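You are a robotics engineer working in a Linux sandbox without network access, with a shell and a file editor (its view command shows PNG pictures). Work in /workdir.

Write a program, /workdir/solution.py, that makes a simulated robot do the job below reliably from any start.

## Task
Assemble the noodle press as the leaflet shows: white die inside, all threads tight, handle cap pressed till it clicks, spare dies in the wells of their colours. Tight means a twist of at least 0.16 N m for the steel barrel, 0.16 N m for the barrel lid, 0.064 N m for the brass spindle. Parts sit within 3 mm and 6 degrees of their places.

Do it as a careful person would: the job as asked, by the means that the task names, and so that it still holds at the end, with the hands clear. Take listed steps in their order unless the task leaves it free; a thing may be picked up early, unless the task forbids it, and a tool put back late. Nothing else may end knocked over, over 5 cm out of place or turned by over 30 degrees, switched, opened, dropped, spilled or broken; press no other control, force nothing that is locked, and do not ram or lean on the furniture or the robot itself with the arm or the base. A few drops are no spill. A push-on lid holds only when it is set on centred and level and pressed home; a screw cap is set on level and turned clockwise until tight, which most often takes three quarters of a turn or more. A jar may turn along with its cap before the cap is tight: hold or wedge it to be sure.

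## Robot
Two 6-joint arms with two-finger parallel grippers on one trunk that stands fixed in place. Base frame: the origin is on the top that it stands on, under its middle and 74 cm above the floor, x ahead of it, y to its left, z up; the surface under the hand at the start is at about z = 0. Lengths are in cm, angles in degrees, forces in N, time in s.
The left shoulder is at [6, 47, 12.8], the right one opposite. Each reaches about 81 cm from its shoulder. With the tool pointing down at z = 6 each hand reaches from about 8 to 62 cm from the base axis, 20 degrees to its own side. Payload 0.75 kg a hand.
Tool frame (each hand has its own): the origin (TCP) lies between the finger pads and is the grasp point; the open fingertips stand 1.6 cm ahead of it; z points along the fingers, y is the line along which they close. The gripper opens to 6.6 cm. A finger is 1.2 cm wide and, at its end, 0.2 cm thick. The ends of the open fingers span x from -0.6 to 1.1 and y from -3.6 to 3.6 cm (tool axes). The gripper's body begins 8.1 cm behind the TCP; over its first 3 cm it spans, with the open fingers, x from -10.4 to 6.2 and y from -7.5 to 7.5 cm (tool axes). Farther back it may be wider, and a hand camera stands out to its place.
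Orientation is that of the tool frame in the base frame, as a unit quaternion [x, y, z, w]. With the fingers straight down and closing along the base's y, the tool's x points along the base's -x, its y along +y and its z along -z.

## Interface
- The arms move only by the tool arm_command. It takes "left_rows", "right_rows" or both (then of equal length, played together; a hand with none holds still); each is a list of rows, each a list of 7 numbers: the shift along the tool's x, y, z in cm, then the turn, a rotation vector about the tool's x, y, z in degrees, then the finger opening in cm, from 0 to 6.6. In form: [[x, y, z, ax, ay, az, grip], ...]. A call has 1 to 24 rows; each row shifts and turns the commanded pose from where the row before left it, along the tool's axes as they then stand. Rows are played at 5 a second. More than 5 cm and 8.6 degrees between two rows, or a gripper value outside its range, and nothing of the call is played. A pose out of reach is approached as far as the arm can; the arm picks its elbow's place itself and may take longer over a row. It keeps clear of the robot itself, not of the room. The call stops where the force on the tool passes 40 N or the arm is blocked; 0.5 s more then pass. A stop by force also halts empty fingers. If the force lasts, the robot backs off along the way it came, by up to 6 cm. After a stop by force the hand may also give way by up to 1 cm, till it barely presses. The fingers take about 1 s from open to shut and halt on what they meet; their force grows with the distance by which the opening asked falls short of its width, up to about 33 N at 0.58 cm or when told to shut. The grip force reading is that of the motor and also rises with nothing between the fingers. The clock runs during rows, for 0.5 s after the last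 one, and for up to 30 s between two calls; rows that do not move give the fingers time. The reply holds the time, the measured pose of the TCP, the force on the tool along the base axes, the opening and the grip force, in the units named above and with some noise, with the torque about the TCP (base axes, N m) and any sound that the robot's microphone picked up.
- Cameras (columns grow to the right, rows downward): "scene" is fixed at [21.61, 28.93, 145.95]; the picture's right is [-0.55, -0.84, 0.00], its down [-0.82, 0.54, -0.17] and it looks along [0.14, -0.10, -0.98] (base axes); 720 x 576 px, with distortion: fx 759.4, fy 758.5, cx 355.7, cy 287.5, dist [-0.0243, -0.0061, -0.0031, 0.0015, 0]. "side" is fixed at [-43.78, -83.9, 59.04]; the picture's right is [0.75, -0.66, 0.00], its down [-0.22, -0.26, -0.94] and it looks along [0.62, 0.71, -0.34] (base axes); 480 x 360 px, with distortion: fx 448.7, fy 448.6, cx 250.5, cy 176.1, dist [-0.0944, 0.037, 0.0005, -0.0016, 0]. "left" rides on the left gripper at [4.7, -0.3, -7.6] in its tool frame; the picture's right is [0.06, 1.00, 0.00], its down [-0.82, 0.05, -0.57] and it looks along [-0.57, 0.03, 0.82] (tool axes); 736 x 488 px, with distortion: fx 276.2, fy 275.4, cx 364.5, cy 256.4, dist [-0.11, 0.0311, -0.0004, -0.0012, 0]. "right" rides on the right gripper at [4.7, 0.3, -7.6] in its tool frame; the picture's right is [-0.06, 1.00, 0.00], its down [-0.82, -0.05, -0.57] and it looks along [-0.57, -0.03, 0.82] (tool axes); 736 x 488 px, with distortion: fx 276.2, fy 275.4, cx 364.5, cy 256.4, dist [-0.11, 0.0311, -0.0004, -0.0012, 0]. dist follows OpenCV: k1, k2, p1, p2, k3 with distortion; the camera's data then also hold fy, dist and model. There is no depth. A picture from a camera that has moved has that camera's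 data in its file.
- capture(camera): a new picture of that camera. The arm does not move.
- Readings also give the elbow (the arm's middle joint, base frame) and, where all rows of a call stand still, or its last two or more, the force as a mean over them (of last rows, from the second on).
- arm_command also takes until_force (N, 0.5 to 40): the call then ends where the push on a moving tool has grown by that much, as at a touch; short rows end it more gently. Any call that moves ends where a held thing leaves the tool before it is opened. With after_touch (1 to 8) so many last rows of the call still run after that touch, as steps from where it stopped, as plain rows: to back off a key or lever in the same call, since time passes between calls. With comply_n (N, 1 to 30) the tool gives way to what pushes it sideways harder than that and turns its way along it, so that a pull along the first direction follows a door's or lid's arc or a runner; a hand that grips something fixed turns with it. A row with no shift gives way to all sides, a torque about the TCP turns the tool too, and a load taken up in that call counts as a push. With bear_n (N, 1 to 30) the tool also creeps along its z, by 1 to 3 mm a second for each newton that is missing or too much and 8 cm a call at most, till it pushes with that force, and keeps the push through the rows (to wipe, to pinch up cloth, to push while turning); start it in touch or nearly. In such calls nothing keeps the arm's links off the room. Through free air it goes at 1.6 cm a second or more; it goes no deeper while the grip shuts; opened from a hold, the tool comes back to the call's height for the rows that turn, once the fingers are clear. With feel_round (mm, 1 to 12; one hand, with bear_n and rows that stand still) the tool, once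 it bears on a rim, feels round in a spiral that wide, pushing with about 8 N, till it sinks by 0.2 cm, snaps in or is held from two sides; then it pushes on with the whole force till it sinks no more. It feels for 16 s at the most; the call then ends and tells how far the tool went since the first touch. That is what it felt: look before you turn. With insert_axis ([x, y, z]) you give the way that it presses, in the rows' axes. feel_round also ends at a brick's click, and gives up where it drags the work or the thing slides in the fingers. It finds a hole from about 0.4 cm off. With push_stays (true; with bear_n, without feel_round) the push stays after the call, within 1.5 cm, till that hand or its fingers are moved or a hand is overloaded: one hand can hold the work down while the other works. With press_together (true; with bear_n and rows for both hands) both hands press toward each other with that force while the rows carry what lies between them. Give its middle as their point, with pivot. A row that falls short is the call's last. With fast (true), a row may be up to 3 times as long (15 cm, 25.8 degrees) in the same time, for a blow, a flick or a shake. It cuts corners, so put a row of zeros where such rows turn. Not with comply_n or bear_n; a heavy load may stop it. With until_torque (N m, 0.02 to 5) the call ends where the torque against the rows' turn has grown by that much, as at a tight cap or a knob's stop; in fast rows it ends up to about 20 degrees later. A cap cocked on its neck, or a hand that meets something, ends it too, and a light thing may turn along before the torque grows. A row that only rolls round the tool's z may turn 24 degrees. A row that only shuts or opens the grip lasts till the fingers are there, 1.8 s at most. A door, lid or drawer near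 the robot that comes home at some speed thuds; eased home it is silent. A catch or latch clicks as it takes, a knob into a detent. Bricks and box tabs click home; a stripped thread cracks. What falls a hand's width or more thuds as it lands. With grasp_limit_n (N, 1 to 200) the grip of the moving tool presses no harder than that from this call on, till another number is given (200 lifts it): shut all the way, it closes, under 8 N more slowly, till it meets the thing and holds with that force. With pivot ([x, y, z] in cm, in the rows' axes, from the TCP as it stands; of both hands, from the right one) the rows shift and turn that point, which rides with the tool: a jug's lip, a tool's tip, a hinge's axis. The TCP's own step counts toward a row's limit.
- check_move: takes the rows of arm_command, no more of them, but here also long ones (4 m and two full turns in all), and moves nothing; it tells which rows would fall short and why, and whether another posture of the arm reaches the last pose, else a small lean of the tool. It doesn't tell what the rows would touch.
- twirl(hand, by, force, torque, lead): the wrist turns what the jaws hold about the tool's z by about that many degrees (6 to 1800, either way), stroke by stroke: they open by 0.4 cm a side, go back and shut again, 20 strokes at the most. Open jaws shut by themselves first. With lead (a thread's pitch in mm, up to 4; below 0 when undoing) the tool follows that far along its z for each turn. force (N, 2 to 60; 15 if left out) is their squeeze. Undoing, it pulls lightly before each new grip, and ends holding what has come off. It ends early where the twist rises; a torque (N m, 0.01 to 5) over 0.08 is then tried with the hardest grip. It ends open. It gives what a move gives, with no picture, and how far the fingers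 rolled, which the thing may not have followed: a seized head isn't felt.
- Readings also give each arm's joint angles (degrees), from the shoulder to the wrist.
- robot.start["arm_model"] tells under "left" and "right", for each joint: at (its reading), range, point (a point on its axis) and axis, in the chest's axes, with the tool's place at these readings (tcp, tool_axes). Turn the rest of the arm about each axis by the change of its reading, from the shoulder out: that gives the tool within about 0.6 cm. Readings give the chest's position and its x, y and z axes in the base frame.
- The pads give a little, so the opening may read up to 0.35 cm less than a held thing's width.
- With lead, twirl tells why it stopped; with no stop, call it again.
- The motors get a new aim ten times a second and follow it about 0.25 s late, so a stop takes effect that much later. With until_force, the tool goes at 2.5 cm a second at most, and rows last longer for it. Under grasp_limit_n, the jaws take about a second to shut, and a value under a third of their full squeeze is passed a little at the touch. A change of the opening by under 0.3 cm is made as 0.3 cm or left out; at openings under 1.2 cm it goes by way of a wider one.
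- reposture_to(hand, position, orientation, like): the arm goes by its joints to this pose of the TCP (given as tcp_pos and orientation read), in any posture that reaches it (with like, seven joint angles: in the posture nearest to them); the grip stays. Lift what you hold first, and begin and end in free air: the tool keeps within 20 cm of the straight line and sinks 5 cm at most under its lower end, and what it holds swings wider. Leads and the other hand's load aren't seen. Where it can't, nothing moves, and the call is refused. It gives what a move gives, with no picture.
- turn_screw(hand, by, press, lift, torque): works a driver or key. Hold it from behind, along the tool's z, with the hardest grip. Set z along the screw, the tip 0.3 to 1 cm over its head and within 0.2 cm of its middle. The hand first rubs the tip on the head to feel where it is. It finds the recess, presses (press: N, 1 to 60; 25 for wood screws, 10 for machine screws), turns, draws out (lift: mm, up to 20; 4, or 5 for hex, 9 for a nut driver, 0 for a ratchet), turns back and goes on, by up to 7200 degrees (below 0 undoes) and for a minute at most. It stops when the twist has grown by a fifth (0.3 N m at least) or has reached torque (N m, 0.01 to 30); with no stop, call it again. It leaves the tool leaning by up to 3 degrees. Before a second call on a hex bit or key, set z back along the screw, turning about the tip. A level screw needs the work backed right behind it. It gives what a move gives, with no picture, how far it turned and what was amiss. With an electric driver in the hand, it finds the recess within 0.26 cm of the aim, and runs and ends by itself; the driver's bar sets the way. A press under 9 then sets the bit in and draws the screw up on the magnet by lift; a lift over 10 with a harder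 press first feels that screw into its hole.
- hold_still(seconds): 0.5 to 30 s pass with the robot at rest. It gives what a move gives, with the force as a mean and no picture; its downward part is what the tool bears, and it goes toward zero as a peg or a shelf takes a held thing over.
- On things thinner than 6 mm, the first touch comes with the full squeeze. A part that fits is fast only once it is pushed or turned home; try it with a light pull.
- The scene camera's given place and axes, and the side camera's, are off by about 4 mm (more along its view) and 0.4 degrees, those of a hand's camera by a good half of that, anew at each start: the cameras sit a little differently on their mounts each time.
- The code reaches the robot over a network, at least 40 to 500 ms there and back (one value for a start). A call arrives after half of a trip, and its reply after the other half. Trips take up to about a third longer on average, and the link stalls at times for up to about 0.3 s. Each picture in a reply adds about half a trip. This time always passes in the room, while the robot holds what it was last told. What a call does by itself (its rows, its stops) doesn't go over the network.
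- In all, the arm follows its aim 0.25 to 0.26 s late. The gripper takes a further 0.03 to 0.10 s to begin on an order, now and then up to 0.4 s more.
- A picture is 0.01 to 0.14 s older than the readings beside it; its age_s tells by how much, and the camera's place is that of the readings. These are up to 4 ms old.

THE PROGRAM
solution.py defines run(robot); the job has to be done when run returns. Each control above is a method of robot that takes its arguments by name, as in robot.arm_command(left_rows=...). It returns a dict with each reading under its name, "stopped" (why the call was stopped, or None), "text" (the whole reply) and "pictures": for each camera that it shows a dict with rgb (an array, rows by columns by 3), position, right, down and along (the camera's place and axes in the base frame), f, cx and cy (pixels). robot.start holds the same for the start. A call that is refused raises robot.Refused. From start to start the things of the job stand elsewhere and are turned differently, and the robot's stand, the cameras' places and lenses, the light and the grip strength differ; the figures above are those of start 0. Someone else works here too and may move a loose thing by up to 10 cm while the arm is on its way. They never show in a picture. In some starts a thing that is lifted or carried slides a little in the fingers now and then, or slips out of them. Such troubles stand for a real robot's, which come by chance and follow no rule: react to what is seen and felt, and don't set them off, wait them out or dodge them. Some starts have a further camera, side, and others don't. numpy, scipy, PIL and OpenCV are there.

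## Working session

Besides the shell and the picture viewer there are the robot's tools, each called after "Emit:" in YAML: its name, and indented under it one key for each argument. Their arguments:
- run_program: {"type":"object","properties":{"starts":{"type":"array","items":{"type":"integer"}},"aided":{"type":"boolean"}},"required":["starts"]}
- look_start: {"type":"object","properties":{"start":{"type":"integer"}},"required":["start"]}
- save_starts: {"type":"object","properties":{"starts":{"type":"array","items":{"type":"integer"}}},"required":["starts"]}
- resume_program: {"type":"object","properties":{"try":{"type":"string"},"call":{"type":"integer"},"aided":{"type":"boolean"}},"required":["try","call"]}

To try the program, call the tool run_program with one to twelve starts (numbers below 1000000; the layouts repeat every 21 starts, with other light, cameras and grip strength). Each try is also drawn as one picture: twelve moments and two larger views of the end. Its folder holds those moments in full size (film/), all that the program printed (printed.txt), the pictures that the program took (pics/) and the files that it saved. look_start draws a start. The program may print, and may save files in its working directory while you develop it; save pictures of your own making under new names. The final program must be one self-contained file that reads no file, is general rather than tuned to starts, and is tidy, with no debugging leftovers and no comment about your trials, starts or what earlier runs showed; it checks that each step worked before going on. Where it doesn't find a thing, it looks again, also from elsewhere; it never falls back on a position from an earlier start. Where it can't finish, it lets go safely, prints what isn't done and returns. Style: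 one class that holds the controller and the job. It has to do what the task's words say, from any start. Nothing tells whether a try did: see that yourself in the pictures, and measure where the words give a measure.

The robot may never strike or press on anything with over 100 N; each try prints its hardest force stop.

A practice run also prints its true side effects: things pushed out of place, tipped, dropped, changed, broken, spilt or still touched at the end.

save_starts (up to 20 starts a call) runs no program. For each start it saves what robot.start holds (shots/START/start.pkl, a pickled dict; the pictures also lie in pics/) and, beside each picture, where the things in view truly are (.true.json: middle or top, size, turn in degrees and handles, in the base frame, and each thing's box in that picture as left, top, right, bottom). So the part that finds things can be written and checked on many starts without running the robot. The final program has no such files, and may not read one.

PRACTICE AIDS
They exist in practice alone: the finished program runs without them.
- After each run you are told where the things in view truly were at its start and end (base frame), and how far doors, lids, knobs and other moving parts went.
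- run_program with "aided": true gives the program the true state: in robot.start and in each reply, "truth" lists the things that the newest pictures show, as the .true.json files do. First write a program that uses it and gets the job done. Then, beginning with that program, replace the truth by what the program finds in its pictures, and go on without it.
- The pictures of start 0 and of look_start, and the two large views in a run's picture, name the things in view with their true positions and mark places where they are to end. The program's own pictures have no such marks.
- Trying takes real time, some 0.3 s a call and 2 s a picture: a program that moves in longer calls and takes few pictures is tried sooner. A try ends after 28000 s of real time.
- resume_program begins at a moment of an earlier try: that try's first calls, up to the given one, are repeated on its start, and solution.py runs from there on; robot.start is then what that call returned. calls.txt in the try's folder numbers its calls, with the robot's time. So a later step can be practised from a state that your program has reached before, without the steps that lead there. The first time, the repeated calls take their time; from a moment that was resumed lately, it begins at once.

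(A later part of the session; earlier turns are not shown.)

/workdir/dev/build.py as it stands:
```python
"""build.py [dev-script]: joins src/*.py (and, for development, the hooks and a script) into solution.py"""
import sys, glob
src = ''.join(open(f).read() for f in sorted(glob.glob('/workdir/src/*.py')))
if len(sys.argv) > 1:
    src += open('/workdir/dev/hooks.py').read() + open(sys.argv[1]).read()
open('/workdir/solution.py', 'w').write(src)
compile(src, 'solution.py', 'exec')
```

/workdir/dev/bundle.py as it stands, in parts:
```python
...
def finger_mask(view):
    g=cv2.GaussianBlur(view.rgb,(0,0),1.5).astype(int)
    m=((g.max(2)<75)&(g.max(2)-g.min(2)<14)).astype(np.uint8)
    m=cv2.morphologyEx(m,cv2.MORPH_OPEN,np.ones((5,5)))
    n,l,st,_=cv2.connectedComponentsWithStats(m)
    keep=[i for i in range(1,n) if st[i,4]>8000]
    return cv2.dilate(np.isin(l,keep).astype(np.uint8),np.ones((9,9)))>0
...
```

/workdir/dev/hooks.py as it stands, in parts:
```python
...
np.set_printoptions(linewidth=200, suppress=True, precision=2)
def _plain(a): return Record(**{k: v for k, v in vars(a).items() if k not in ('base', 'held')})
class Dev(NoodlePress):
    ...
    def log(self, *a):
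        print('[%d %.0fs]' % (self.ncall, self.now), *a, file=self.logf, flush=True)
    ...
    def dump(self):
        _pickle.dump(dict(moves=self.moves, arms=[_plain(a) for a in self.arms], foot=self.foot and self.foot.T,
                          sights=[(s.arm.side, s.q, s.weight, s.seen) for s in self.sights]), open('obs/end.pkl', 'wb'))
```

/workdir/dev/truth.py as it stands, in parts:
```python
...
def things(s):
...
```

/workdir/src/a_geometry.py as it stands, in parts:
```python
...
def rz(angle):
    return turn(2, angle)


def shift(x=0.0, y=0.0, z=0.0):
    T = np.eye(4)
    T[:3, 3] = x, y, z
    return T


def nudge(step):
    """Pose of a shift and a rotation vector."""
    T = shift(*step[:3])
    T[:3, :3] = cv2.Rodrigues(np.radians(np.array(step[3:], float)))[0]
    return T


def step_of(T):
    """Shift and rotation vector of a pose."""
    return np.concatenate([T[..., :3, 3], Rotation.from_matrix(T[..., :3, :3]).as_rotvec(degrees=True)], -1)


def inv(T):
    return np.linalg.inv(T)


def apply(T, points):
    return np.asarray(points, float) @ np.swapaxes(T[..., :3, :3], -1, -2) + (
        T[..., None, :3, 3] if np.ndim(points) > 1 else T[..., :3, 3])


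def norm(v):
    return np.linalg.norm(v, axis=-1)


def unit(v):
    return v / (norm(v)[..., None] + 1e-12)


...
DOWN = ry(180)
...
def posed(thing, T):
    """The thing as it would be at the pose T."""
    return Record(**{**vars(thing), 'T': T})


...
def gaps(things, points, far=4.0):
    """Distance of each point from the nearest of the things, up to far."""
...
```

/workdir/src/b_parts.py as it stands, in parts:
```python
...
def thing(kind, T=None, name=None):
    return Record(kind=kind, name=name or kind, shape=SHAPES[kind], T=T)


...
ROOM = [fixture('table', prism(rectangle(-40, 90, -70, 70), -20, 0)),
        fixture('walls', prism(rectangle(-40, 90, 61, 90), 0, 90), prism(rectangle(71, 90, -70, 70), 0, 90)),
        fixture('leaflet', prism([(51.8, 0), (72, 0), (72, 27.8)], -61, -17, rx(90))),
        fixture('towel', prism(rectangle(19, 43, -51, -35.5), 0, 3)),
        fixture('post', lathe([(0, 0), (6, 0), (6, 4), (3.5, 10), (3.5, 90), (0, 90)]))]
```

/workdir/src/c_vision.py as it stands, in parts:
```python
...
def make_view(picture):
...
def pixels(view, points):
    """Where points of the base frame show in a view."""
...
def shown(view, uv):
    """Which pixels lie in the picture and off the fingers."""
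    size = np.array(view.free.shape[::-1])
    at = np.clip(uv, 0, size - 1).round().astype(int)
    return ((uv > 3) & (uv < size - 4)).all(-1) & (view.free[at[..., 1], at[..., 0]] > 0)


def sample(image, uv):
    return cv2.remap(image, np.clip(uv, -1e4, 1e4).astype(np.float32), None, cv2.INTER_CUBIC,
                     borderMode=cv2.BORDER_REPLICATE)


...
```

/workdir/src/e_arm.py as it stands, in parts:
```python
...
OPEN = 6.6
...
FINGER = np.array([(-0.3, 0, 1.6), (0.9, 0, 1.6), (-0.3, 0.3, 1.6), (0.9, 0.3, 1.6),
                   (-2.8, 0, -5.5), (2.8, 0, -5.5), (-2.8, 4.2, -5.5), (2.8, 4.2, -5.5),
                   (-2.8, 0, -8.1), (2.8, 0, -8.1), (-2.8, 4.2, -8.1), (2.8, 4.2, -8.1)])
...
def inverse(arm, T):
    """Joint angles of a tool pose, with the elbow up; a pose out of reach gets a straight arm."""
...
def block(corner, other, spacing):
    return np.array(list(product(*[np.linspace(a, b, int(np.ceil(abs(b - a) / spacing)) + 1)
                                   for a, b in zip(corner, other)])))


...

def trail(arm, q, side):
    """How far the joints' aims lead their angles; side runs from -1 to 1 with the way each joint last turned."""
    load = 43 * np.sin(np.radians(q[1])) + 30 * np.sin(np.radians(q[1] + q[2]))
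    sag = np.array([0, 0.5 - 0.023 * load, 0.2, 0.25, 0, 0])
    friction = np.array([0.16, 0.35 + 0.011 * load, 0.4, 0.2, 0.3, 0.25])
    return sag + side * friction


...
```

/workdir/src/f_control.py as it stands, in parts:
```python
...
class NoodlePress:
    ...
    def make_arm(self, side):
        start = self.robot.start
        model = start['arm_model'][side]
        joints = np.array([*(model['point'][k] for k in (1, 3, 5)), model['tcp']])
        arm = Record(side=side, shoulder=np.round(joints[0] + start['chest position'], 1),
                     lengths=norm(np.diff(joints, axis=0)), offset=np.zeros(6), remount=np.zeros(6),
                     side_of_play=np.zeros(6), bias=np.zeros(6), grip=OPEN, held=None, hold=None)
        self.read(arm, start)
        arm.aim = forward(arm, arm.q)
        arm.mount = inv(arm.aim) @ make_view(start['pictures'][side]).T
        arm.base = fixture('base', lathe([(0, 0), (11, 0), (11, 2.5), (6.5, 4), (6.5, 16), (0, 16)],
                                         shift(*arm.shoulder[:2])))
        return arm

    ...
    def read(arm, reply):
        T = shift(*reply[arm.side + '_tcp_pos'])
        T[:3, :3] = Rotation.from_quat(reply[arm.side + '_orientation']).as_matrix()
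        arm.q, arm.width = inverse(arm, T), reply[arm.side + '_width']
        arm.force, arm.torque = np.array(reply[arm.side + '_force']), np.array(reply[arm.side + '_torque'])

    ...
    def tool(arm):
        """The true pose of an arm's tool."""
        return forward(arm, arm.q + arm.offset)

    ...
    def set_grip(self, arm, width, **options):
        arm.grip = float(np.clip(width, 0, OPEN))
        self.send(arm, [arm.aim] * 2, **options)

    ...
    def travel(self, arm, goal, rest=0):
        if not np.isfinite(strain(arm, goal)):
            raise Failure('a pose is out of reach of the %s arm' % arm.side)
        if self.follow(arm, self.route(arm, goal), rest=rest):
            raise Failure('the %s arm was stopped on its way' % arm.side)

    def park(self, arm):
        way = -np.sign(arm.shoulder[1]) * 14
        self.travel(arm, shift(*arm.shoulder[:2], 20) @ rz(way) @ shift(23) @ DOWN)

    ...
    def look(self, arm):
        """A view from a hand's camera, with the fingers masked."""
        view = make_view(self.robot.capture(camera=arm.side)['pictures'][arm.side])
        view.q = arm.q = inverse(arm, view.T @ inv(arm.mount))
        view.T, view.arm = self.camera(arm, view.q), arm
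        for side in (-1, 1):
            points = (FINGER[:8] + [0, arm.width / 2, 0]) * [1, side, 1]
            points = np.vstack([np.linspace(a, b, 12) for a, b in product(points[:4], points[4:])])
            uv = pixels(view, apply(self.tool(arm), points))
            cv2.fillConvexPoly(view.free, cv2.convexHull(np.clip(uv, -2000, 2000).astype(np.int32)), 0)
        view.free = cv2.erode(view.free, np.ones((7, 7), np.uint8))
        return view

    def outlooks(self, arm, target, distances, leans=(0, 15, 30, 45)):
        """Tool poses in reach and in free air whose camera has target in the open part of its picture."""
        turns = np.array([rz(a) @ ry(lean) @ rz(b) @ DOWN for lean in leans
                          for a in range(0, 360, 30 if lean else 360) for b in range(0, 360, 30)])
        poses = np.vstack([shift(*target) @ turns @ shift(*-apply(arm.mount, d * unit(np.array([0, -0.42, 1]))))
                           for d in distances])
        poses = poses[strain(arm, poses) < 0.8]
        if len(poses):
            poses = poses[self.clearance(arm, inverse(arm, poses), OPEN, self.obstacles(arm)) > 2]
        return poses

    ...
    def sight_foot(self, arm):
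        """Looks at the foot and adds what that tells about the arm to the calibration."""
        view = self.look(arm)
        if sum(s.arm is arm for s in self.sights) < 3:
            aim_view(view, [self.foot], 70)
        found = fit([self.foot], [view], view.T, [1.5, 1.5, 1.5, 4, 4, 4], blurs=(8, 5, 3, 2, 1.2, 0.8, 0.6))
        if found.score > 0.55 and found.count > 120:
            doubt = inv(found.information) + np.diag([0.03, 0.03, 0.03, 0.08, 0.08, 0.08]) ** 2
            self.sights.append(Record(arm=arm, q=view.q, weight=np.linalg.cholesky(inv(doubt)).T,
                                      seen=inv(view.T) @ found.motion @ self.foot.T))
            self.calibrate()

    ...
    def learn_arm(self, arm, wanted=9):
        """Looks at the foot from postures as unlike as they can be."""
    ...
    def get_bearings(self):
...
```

View /workdir/out/m.png

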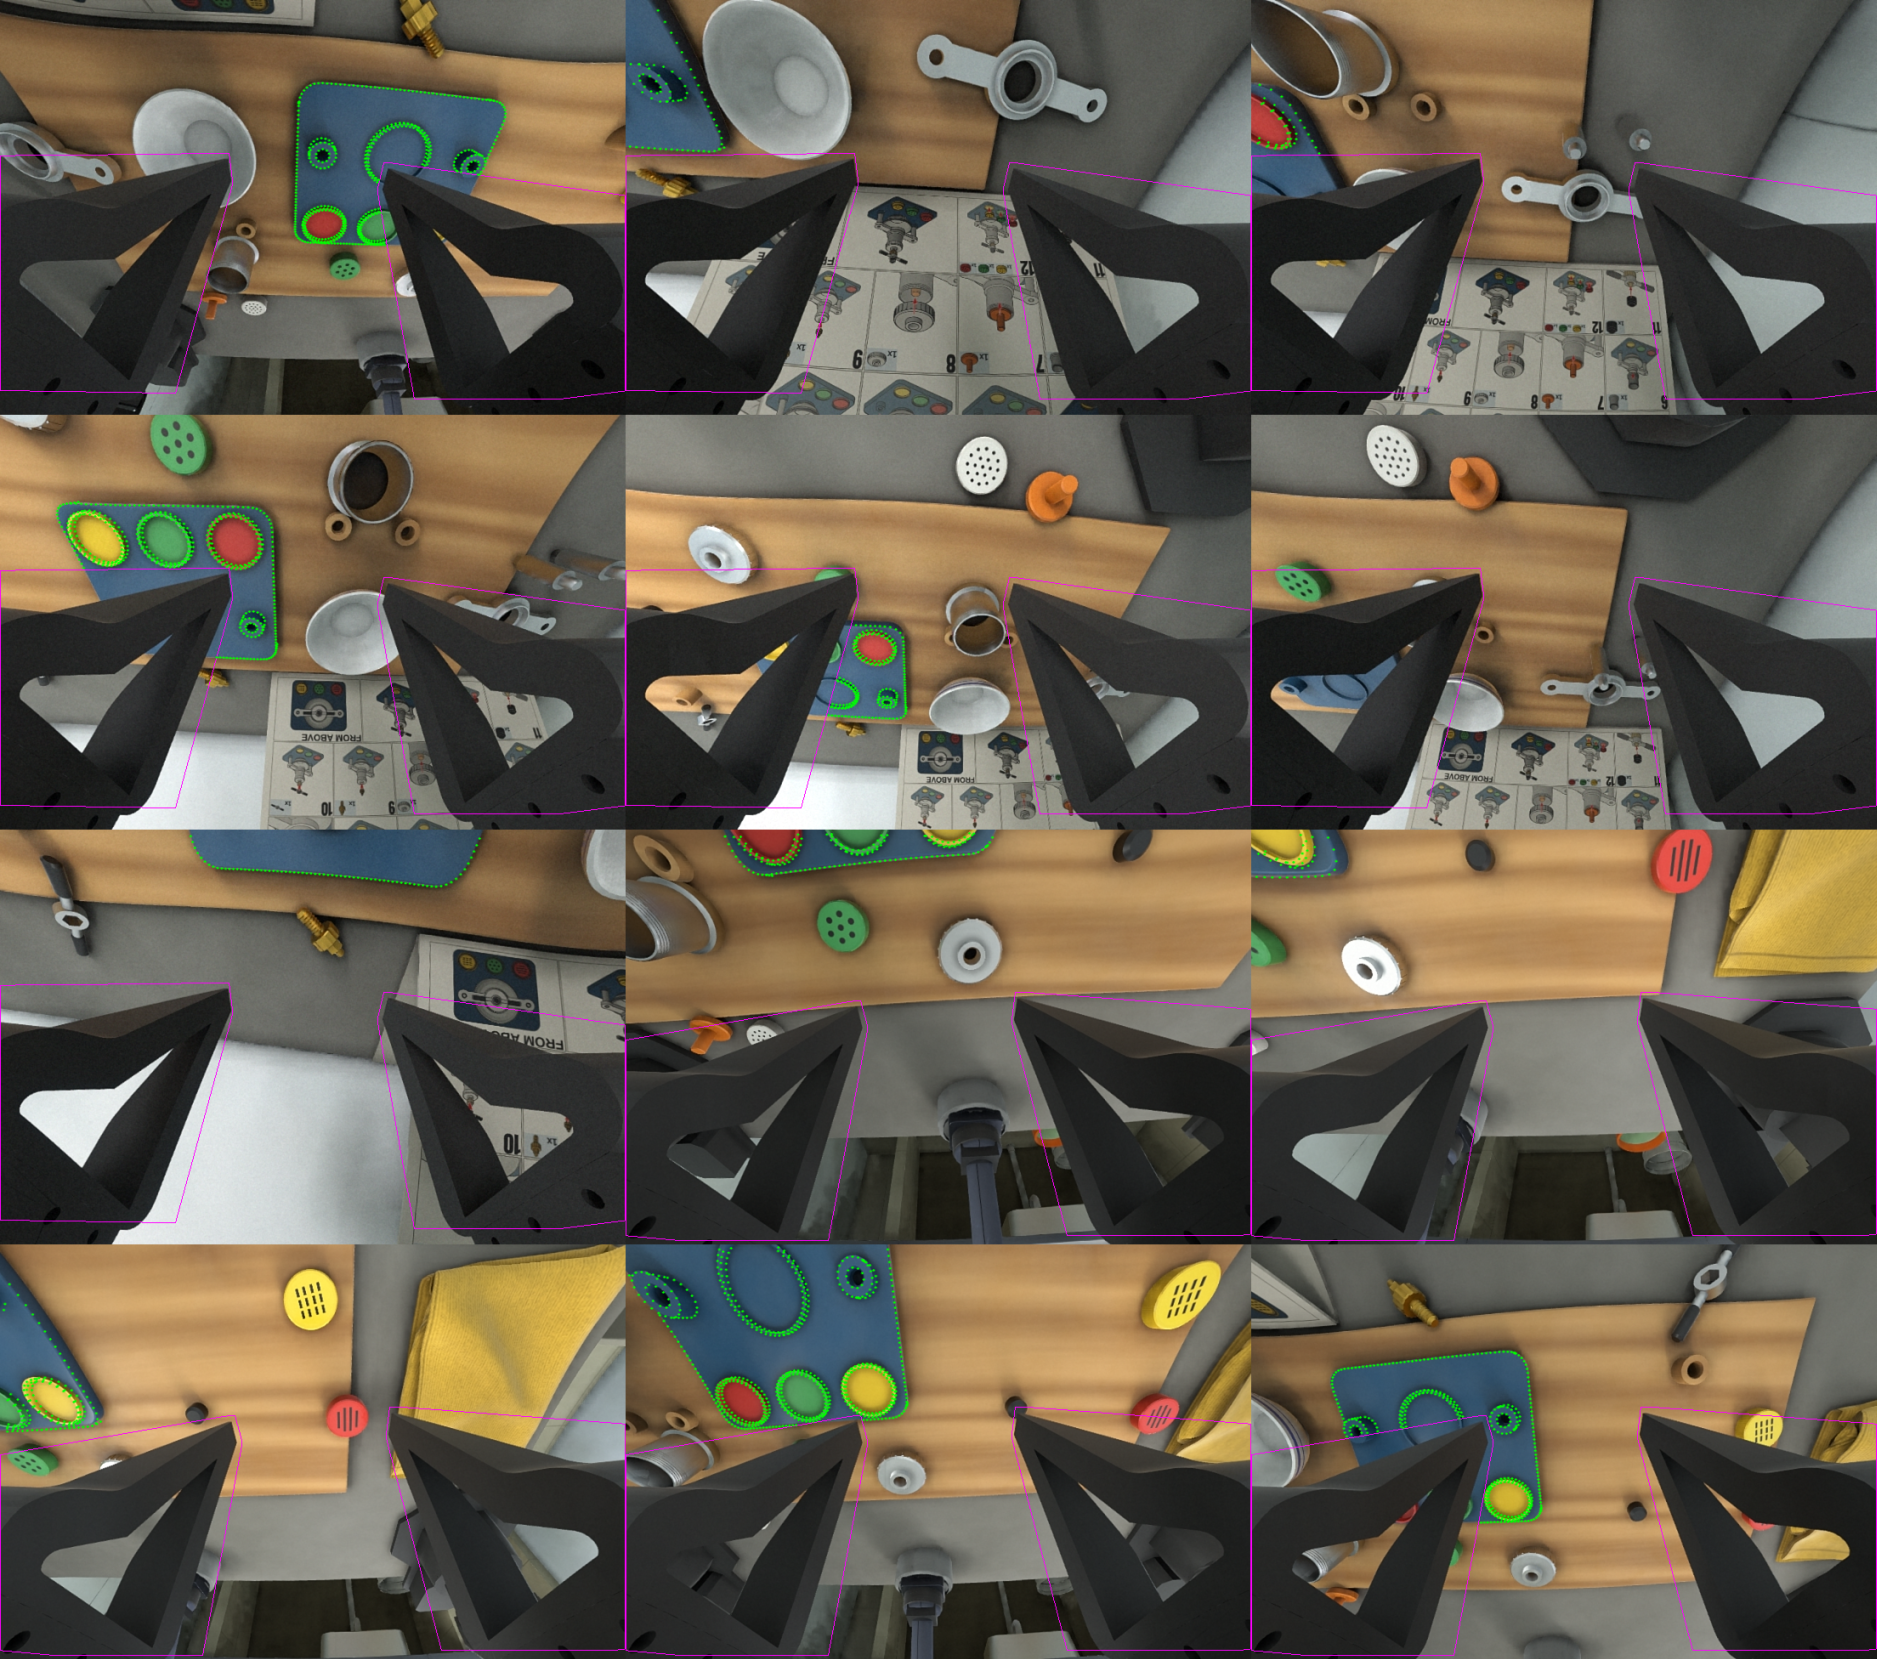

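```bash
cd /workdir/src && python3 - <<'E'
s=open('f_control.py').read()
old=s[s.index("        for side in (-1, 1):\n            points = (FINGER"):s.index("    def outlooks")]
s=s.replace(old,'''        view.free = finger_mask(posed(view, arm.mount @ nudge(arm.remount)), arm.width)
        return view

''')
s+='''
    def survey(self, arm, points, views, times=3, most=12, distances=(27,)):
        """Adds views from this hand till each of the points that it can see has been seen so many times."""
        targets = points[np.unique((points[:, :2] / 11).round(), axis=0, return_index=True)[1]]
        poses = np.vstack([self.outlooks(arm, target, distances, (0, 20, 35))[::3] for target in targets])
        if not len(poses):
            return
        lens = posed(arm.lens, arm.mount)
        lens.free = finger_mask(lens, OPEN)
        seen = np.array([worth(posed(lens, T @ arm.mount), points) for T in poses])
        need = times - sum((worth(view, points) for view in views), np.zeros(len(points)))
        q, chosen = inverse(arm, poses) * [1.5, 1.5, 1, 0.7, 0.7, 0.5], []
        while len(chosen) < most:
            gain = seen @ np.maximum(need, 0)
            for k in chosen:
                gain *= np.minimum(norm(poses[:, :3, 3] - poses[k, :3, 3]) / 8, 1)
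            if gain.max() < 0.03 * len(points):
                break
            chosen.append(gain.argmax())
            need = need - seen[chosen[-1]]
        here = arm.q * [1.5, 1.5, 1, 0.7, 0.7, 0.5]
        while chosen:
            k = min(chosen, key=lambda k: norm(q[k] - here))
            chosen.remove(k)
            here = q[k]
            self.travel(arm, poses[k], rest=1)
            views.append(self.look(arm))
'''
s=s.replace('''        arm.mount = inv(arm.aim) @ make_view(start['pictures'][side]).T
''','''        arm.lens = make_view(start['pictures'][side])
        arm.mount = inv(arm.aim) @ arm.lens.T
''')
s=s.replace("self.sights.append(Record(arm=arm, q=view.q,","self.sights.append(Record(arm=arm, view=view, q=view.q,")
open('f_control.py','w').write(s)
s=open('e_arm.py').read()
s=s.replace('''def trail(''','''def finger_mask(view, width):
    """Which pixels of a hand's camera, posed in the tool frame, are free of the fingers."""
    free = np.ones(view.free.shape, np.uint8)
    for side in (-1, 1):
        points = (FINGER + [0, width / 2, 0]) * [1, side, 1]
        points = np.vstack([np.linspace(a, b, 16) for a, b in product(points[:4], points[4:])])
        local = apply(inv(view.T), points)
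        uv = pixels(view, points[norm(local[:, :2]) < 3 * local[:, 2]])
        cv2.fillConvexPoly(free, cv2.convexHull(uv.astype(np.int32)), 0)
    return cv2.erode(free, np.ones((5, 5), np.uint8))


def trail(''')
open('e_arm.py','w').write(s)
s=open('c_vision.py').read()
s=s.replace('''def sample(''','''def worth(view, points):
    """How well a view shows things that stand at these points: 1 from near and above, 0 not at all."""
    way = view.T[:3, 3] - points
    near = np.clip((48 - norm(way)) / 18, 0, 1)
    steep = np.clip((unit(way)[..., 2] - 0.55) / 0.25, 0, 1)
    return near * steep * shown(view, pixels(view, points)) * shown(view, pixels(view, points + [0, 0, 4]))


def sample(''')
open('c_vision.py','w').write(s)
s=open('../dev/hooks.py').read()
s=s.replace("('base', 'held')","('base', 'held', 'lens')")
open('../dev/hooks.py','w').write(s)
E
cat > ../dev/x1.py <<'E'
def run(robot):
    d = Dev(robot)
    try:
        d.get_bearings(); d.log('foot', step_of(d.foot.T))
        views = []
        grid = block((12, -36, 1.2), (64, 54, 1.2), 3.5)
        grid = grid[gaps(ROOM[1:] + [d.foot, d.left.base, d.right.base], grid) > 1]
        for arm in d.arms:
            d.tag = 'cal'; d.learn_arm(arm); d.log(arm.side, arm.offset, arm.remount, step_of(d.foot.T), len(d.sights))
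            views += [s.view for s in d.sights if s.arm is arm]
            d.tag = 'survey'
            d.survey(arm, grid[(grid[:, 1] > 4) == (arm is d.left)], views); d.log(len(views))
            d.park(arm)
        d.tag = 'hand'
        if abs(robot.start['left_tcp_pos'][0] - 42.89) < 0.1:
            L = shift(28, 10, 19) @ DOWN
            for k, (w, yaw) in enumerate(((6.6, 0), (6.6, -45), (6.6, -90), (2, -90), (2, 0), (4.2, 90))):
                d.travel(d.left, L @ rz(yaw)); d.set_grip(d.left, w)
                if k == 0:
                    P = d.outlooks(d.right, (28, 10, 23), (22,), (50, 65, 80, 95)); d.travel(d.right, P[(np.abs(P[:, 2, 3] - 24) + 5 * np.abs(P[:, 2, 1])).argmin()])
                d.log('hand', step_of(d.tool(d.left)), d.left.width)
                d.things.append(thing('cap', d.tool(d.left), 'lefttool')); d.look(d.right); d.things.pop(); d.look(d.left)
    finally:
        d.dump(); print('real', _time.time() - d.t0, 'robot', d.now, d.ncall)
E
cd /workdir && python3 dev/build.py dev/x1.py
```

```text
(no output)
```

Emit:
run_program:
  starts: [0,1,7,12]

```text
start 0: the program crashed; ended at 179 s after 87 calls; force stops 0; side effects: none; picture: runs/009_start0/film.png
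truly, at the start (base frame, cm): noodle bowl middle [41.9, 27.8, 3.3], turned 162.0 degrees; steel pillar middle [33.2, 44.9, 4.7], turned 77.0 degrees; steel pillar middle [32.5, 50.2, 3.5], turned 60.0 degrees; press bridge middle [40.4, 47.0, 2.0], turned -100.0 degrees; white noodle die middle [14.3, 25.5, 0.8], turned -96.0 degrees; red noodle die middle [29.1, -27.7, 2.0], turned -178.0 degrees; green noodle die middle [25.7, 11.8, 2.0], turned 112.0 degrees; yellow noodle die middle [39.5, -24.6, 2.0], turned -168.0 degrees; orange piston middle [15.6, 32.0, 2.5], turned 9.0 degrees; cross handle middle [53.0, -17.9, 1.4], turned -34.0 degrees; steel barrel middle [27.7, 26.4, 4.1], turned -93.0 degrees; barrel lid middle [22.6, 0.7, 2.4], turned -26.0 degrees; brass spindle middle [53.0, 8.9, 1.4], turned -8.0 degrees; handle cap middle [30.3, -12.1, 2.0], turned 123.0 degrees; noodle press leaflet middle [61.9, 38.8, 13.3], turned -90.0 degrees; press foot middle [39.1, 8.8, 2.6], turned -90.0 degrees
truly, at the end (base frame, cm): noodle bowl middle [41.9, 27.8, 3.3], turned 162.0 degrees; steel pillar middle [33.2, 44.9, 4.7], turned 77.0 degrees; steel pillar middle [32.5, 50.2, 3.5], turned 60.0 degrees; press bridge middle [40.4, 47.0, 2.0], turned -100.0 degrees; white noodle die middle [14.3, 25.5, 0.8], turned -96.0 degrees; red noodle die middle [29.1, -27.7, 2.0], turned -178.0 degrees; green noodle die middle [25.7, 11.8, 2.0], turned 112.0 degrees; yellow noodle die middle [39.5, -24.6, 2.0], turned -168.0 degrees; orange piston middle [15.6, 32.0, 2.5], turned 9.0 degrees; cross handle middle [53.0, -17.9, 1.4], turned -34.0 degrees; steel barrel middle [27.7, 26.4, 4.1], turned -93.0 degrees; barrel lid middle [22.6, 0.7, 2.4], turned -26.0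 degrees; brass spindle middle [53.0, 8.9, 1.4], turned -8.0 degrees; handle cap middle [30.3, -12.1, 2.0], turned 123.0 degrees; yellow t-shirt middle [31.6, -41.2, 1.2], its own corners (two of the hem, then the upper outer ends) [[19.1, -34.1, 0.2], [20.4, -33.8, 1.2], [29.2, -42.2, 1.6], [29.7, -43.8, 0.5]], the middle of its top edge [21.8, -48.3, 0.9], 25% lying open; pastry board middle [34.5, 8.8, 1.7], turned -90.0 degrees
real 173.47452211380005 robot 179.0 86
Traceback (most recent call last):
  File "solution.py", line 935, in run
    P = d.outlooks(d.right, (28, 10, 23), (22,), (50, 65, 80, 95)); d.travel(d.right, P[(np.abs(P[:, 2, 3] - 24) + 5 * np.abs(P[:, 2, 1])).argmin()])
                                                                                        ~~~~~~~~~~~~~~~~~~~~~~~~~~~~~~~~~~~~~~~~~~~~~~~~~~~~~~~~~^^
ValueError: attempt to get argmin of an empty sequence

start 1: the program ran to its end; ended at 205 s after 92 calls; force stops 0; side effects: none; picture: runs/009_start1/film.png
truly, at the start (base frame, cm): noodle bowl middle [41.0, 26.7, 3.3], turned -101.0 degrees; steel pillar middle [31.4, 28.0, 4.7], turned 71.0 degrees; steel pillar middle [31.5, 31.3, 4.7], turned -90.0 degrees; press bridge middle [37.1, 46.7, 2.0], turned -136.0 degrees; white noodle die middle [20.5, 45.0, 2.0], turned -170.0 degrees; red noodle die middle [39.5, -6.9, 2.0], turned -176.0 degrees; green noodle die middle [27.8, -25.0, 2.0], turned 28.0 degrees; yellow noodle die middle [39.2, -25.5, 2.0], turned 23.0 degrees; orange piston middle [15.0, 23.9, 1.9], turned 73.0 degrees; cross handle middle [53.2, -14.7, 1.3], turned 65.0 degrees; steel barrel middle [24.8, 29.9, 4.1], turned 61.0 degrees; barrel lid middle [25.1, 12.1, 2.4],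 turned -84.0 degrees; brass spindle middle [55.1, 7.8, 1.3], turned 20.0 degrees; handle cap middle [44.5, -23.3, 2.0], turned 115.0 degrees; pastry board middle [34.5, 8.8, 1.7], turned -90.0 degrees; press foot middle [39.1, 8.8, 2.6], turned -90.0 degrees
truly, at the end (base frame, cm): noodle bowl middle [41.0, 26.7, 3.3], turned -101.0 degrees; steel pillar middle [31.4, 28.0, 4.7], turned 71.0 degrees; steel pillar middle [31.5, 31.3, 4.7], turned -90.0 degrees; press bridge middle [37.1, 46.7, 2.0], turned -136.0 degrees; white noodle die middle [20.5, 45.0, 2.0], turned -170.0 degrees; red noodle die middle [39.5, -6.9, 2.0], turned -176.0 degrees; green noodle die middle [27.8, -25.0, 2.0], turned 28.0 degrees; yellow noodle die middle [39.2, -25.5, 2.0], turned 23.0 degrees; orange piston middle [15.0, 23.9, 1.9], turned 73.0 degrees; cross handle middle [53.2, -14.7, 1.3], turned 65.0 degrees; steel barrel middle [24.8, 29.9, 4.1], turned 61.0 degrees; barrel lid middle [25.1, 12.1, 2.4], turned -84.0 degrees; brass spindle middle [55.1, 7.8, 1.3], turned 20.0 degrees; handle cap middle [44.5, -23.3, 2.0], turned 115.0 degrees; yellow t-shirt middle [31.6, -41.1, 1.2], its own corners (two of the hem, then the upper outer ends) [[19.1, -34.1, 0.2], [20.4, -33.7, 1.2], [29.2, -42.2, 1.6], [29.7, -43.8, 0.5]], the middle of its top edge [21.9, -48.3, 0.9], 25% lying open; noodle press leaflet middle [61.9, 38.8, 13.3], turned -90.0 degrees
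real 196.60500597953796 robot 204.6 91

start 7: the program ran to its end; ended at 169 s after 84 calls; force stops 0; side effects: none; picture: runs/009_start7/film.png
truly, at the start (base frame, cm): noodle bowl middle [43.0, 25.6, 3.3], turned -177.0 degrees; steel pillar middle [45.5, 43.4, 3.5], turned 84.0 degrees; steel pillar middle [29.7, 22.4, 4.7], turned -57.0 degrees; press bridge middle [40.5, 35.8, 2.1], turned 0.0 degrees; white noodle die middle [25.6, 35.2, 2.0], turned -74.0 degrees; red noodle die middle [36.7, -29.4, 2.0], turned -111.0 degrees; green noodle die middle [52.7, -17.8, 1.5], turned -109.0 degrees; yellow noodle die middle [28.3, -32.5, 2.0], turned -104.0 degrees; orange piston middle [16.2, 34.6, 2.6], turned -114.0 degrees; cross handle middle [46.9, -28.4, 1.8], turned -6.0 degrees; steel barrel middle [17.7, 18.0, 4.1], turned 98.0 degrees; barrel lid middle [32.5, -21.8, 2.4], turned 93.0 degrees; brass spindle middle [34.8, -14.3, 2.5], turned 88.0 degrees; handle cap middle [25.8, -25.2, 2.0], turned -87.0 degrees; press foot middle [39.1, 3.8, 2.6], turned -90.0 degrees; pastry board middle [34.5, 3.8, 1.7], turned -90.0 degrees
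truly, at the end (base frame, cm): noodle bowl middle [43.0, 25.6, 3.3], turned -177.0 degrees; steel pillar middle [45.5, 43.4, 3.5], turned 84.0 degrees; steel pillar middle [29.7, 22.4, 4.7], turned -57.0 degrees; press bridge middle [40.5, 35.8, 2.1], turned 0.0 degrees; white noodle die middle [25.6, 35.2, 2.0], turned -74.0 degrees; red noodle die middle [36.7, -29.4, 2.0], turned -111.0 degrees; green noodle die middle [52.7, -17.8, 1.5], turned -109.0 degrees; yellow noodle die middle [28.3, -32.5, 2.0], turned -104.0 degrees; orange piston middle [16.2, 34.6, 2.6], turned -114.0 degrees; cross handle middle [46.9, -28.4, 1.8], turned -6.0 degrees; steel barrel middle [17.7, 18.0, 4.1], turned 98.0 degrees; barrel lid middle [32.5, -21.8, 2.4], turned 93.0 degrees; brass spindle middle [34.8, -14.3, 2.5], turned 88.0 degrees; handle cap middle [25.8, -25.2, 2.0], turned -87.0 degrees; yellow t-shirt middle [31.6, -46.1, 1.2], its own corners (two of the hem, then the upper outer ends) [[19.1, -39.1, 0.2], [20.4, -38.7, 1.2], [29.2, -47.2, 1.6], [29.7, -48.8, 0.5]], the middle of its top edge [21.9, -53.3, 0.9], 25% lying open; noodle press leaflet middle [61.9, 33.8, 13.3], turned -90.0 degrees
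real 169.4713110923767 robot 169.1 83

start 12: the program ran to its end; ended at 183 s after 86 calls; force stops 0; side effects: none; picture: runs/009_start12/film.png
truly, at the start (base frame, cm): noodle bowl middle [43.5, 28.3, 3.3], turned -90.0 degrees; steel pillar middle [39.8, 49.6, 0.9], turned 177.0 degrees; steel pillar middle [31.5, 33.5, 4.7], turned -118.0 degrees; press bridge middle [40.5, 40.8, 2.1], turned 0.0 degrees; white noodle die middle [15.5, 30.0, 1.4], turned 90.0 degrees; red noodle die middle [23.5, 1.9, 2.0], turned -4.0 degrees; green noodle die middle [29.2, -21.4, 2.0], turned -15.0 degrees; yellow noodle die middle [31.0, -28.9, 1.7], turned 82.0 degrees; orange piston middle [16.2, 36.6, 2.6], turned 52.0 degrees; cross handle middle [44.3, -27.3, 1.8], turned 40.0 degrees; steel barrel middle [24.6, 34.0, 4.1], turned 2.0 degrees; barrel lid middle [50.3, -11.1, 2.4], turned -113.0 degrees; brass spindle middle [20.1, -5.0, 2.5], turned -18.0 degrees; handle cap middle [36.2, -5.3, 2.0], turned 171.0 degrees; press foot middle [39.1, 8.8, 2.6], turned -90.0 degrees; pastry board middle [34.5, 8.8, 1.7], turned -90.0 degrees
truly, at the end (base frame, cm): noodle bowl middle [43.5, 28.3, 3.3], turned -90.0 degrees; steel pillar middle [39.8, 49.6, 0.9], turned 177.0 degrees; steel pillar middle [31.5, 33.5, 4.7], turned -118.0 degrees; press bridge middle [40.5, 40.8, 2.1], turned 0.0 degrees; white noodle die middle [15.5, 30.0, 1.4], turned 90.0 degrees; red noodle die middle [23.5, 1.9, 2.0], turned -4.0 degrees; green noodle die middle [29.2, -21.4, 2.0], turned -15.0 degrees; yellow noodle die middle [31.0, -28.9, 1.7], turned 82.0 degrees; orange piston middle [16.2, 36.6, 2.6], turned 52.0 degrees; cross handle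 middle [44.3, -27.3, 1.8], turned 40.0 degrees; steel barrel middle [24.6, 34.0, 4.1], turned 2.0 degrees; barrel lid middle [50.3, -11.1, 2.4], turned -113.0 degrees; brass spindle middle [20.1, -5.0, 2.5], turned -18.0 degrees; handle cap middle [36.2, -5.3, 2.0], turned 171.0 degrees; yellow t-shirt middle [31.6, -41.1, 1.2], its own corners (two of the hem, then the upper outer ends) [[19.1, -34.1, 0.2], [20.4, -33.7, 1.2], [29.2, -42.2, 1.6], [29.7, -43.8, 0.5]], the middle of its top edge [21.9, -48.3, 0.9], 25% lying open; noodle press leaflet middle [61.9, 38.8, 13.3], turned -90.0 degrees
real 183.88130688667297 robot 183.3 85
```

```bash
cd /workdir; tail -n 8 runs/009*/log.txt
```

```text
==> runs/009_start0/log.txt <==
[2 6s] foot [42.4   8.07  1.2  -0.    0.   -0.08]
[24 59s] left [-0.25  0.06  0.05  1.17  0.85  0.53] [ 0.1   0.15  0.13 -0.16  0.03  0.01] [41.84  9.    1.26 -0.    0.    0.21] 9
[46 98s] 20
[67 148s] right [ 0.07 -0.52  0.72  0.53 -0.61 -1.  ] [-0.07 -0.23  0.17  0.07 -0.    0.01] [41.69  8.85  1.26 -0.    0.    0.02] 18
[83 173s] 37

==> runs/009_start1/log.txt <==
[2 6s] foot [41.05  8.08  1.2  -0.    0.    0.09]
[24 61s] left [-0.18  0.09 -0.14 -1.18  0.7   2.71] [ 0.09 -0.04  0.06 -0.26 -0.1  -0.07] [41.35  8.24  1.3  -0.    0.   -0.68] 9
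[49 108s] 21
[70 160s] right [-0.69 -0.31  0.16  1.96 -0.33 -1.48] [-0.03  0.22 -0.13 -0.05 -0.02 -0.01] [42.07  8.99  1.39 -0.    0.    0.24] 18
[89 198s] 39

==> runs/009_start12/log.txt <==
[2 6s] foot [42.86  8.9   1.2   0.    0.    0.13]
[22 50s] left [-0.42  0.15  0.08  3.65 -1.02 -1.29] [ 0.14 -0.11 -0.23  0.04 -0.07 -0.07] [42.8   9.5   1.29  0.    0.    0.59] 9
[46 92s] 21
[68 146s] right [-2.05 -0.12 -0.04  4.84  1.1  -1.5 ] [ 0.14  0.13 -0.05 -0.06  0.03 -0.  ] [42.15  8.87  1.27  0.    0.   -0.39] 18
[84 178s] 37

==> runs/009_start7/log.txt <==
[2 7s] foot [42.12  4.04  1.2  -0.    0.    0.36]
[22 54s] left [-0.2   0.2  -0.09  1.25 -0.93 -1.27] [ 0.05  0.01 -0.38 -0.01 -0.11 -0.09] [42.43  4.03  1.21 -0.    0.    0.2 ] 9
[45 95s] 20
[65 142s] right [ 0.33  0.15  0.28 -2.35  1.08 -0.28] [ 0.01  0.   -0.29 -0.24  0.19  0.13] [41.89  3.51  1.18 -0.    0.   -0.42] 18
[82 166s] 37
```

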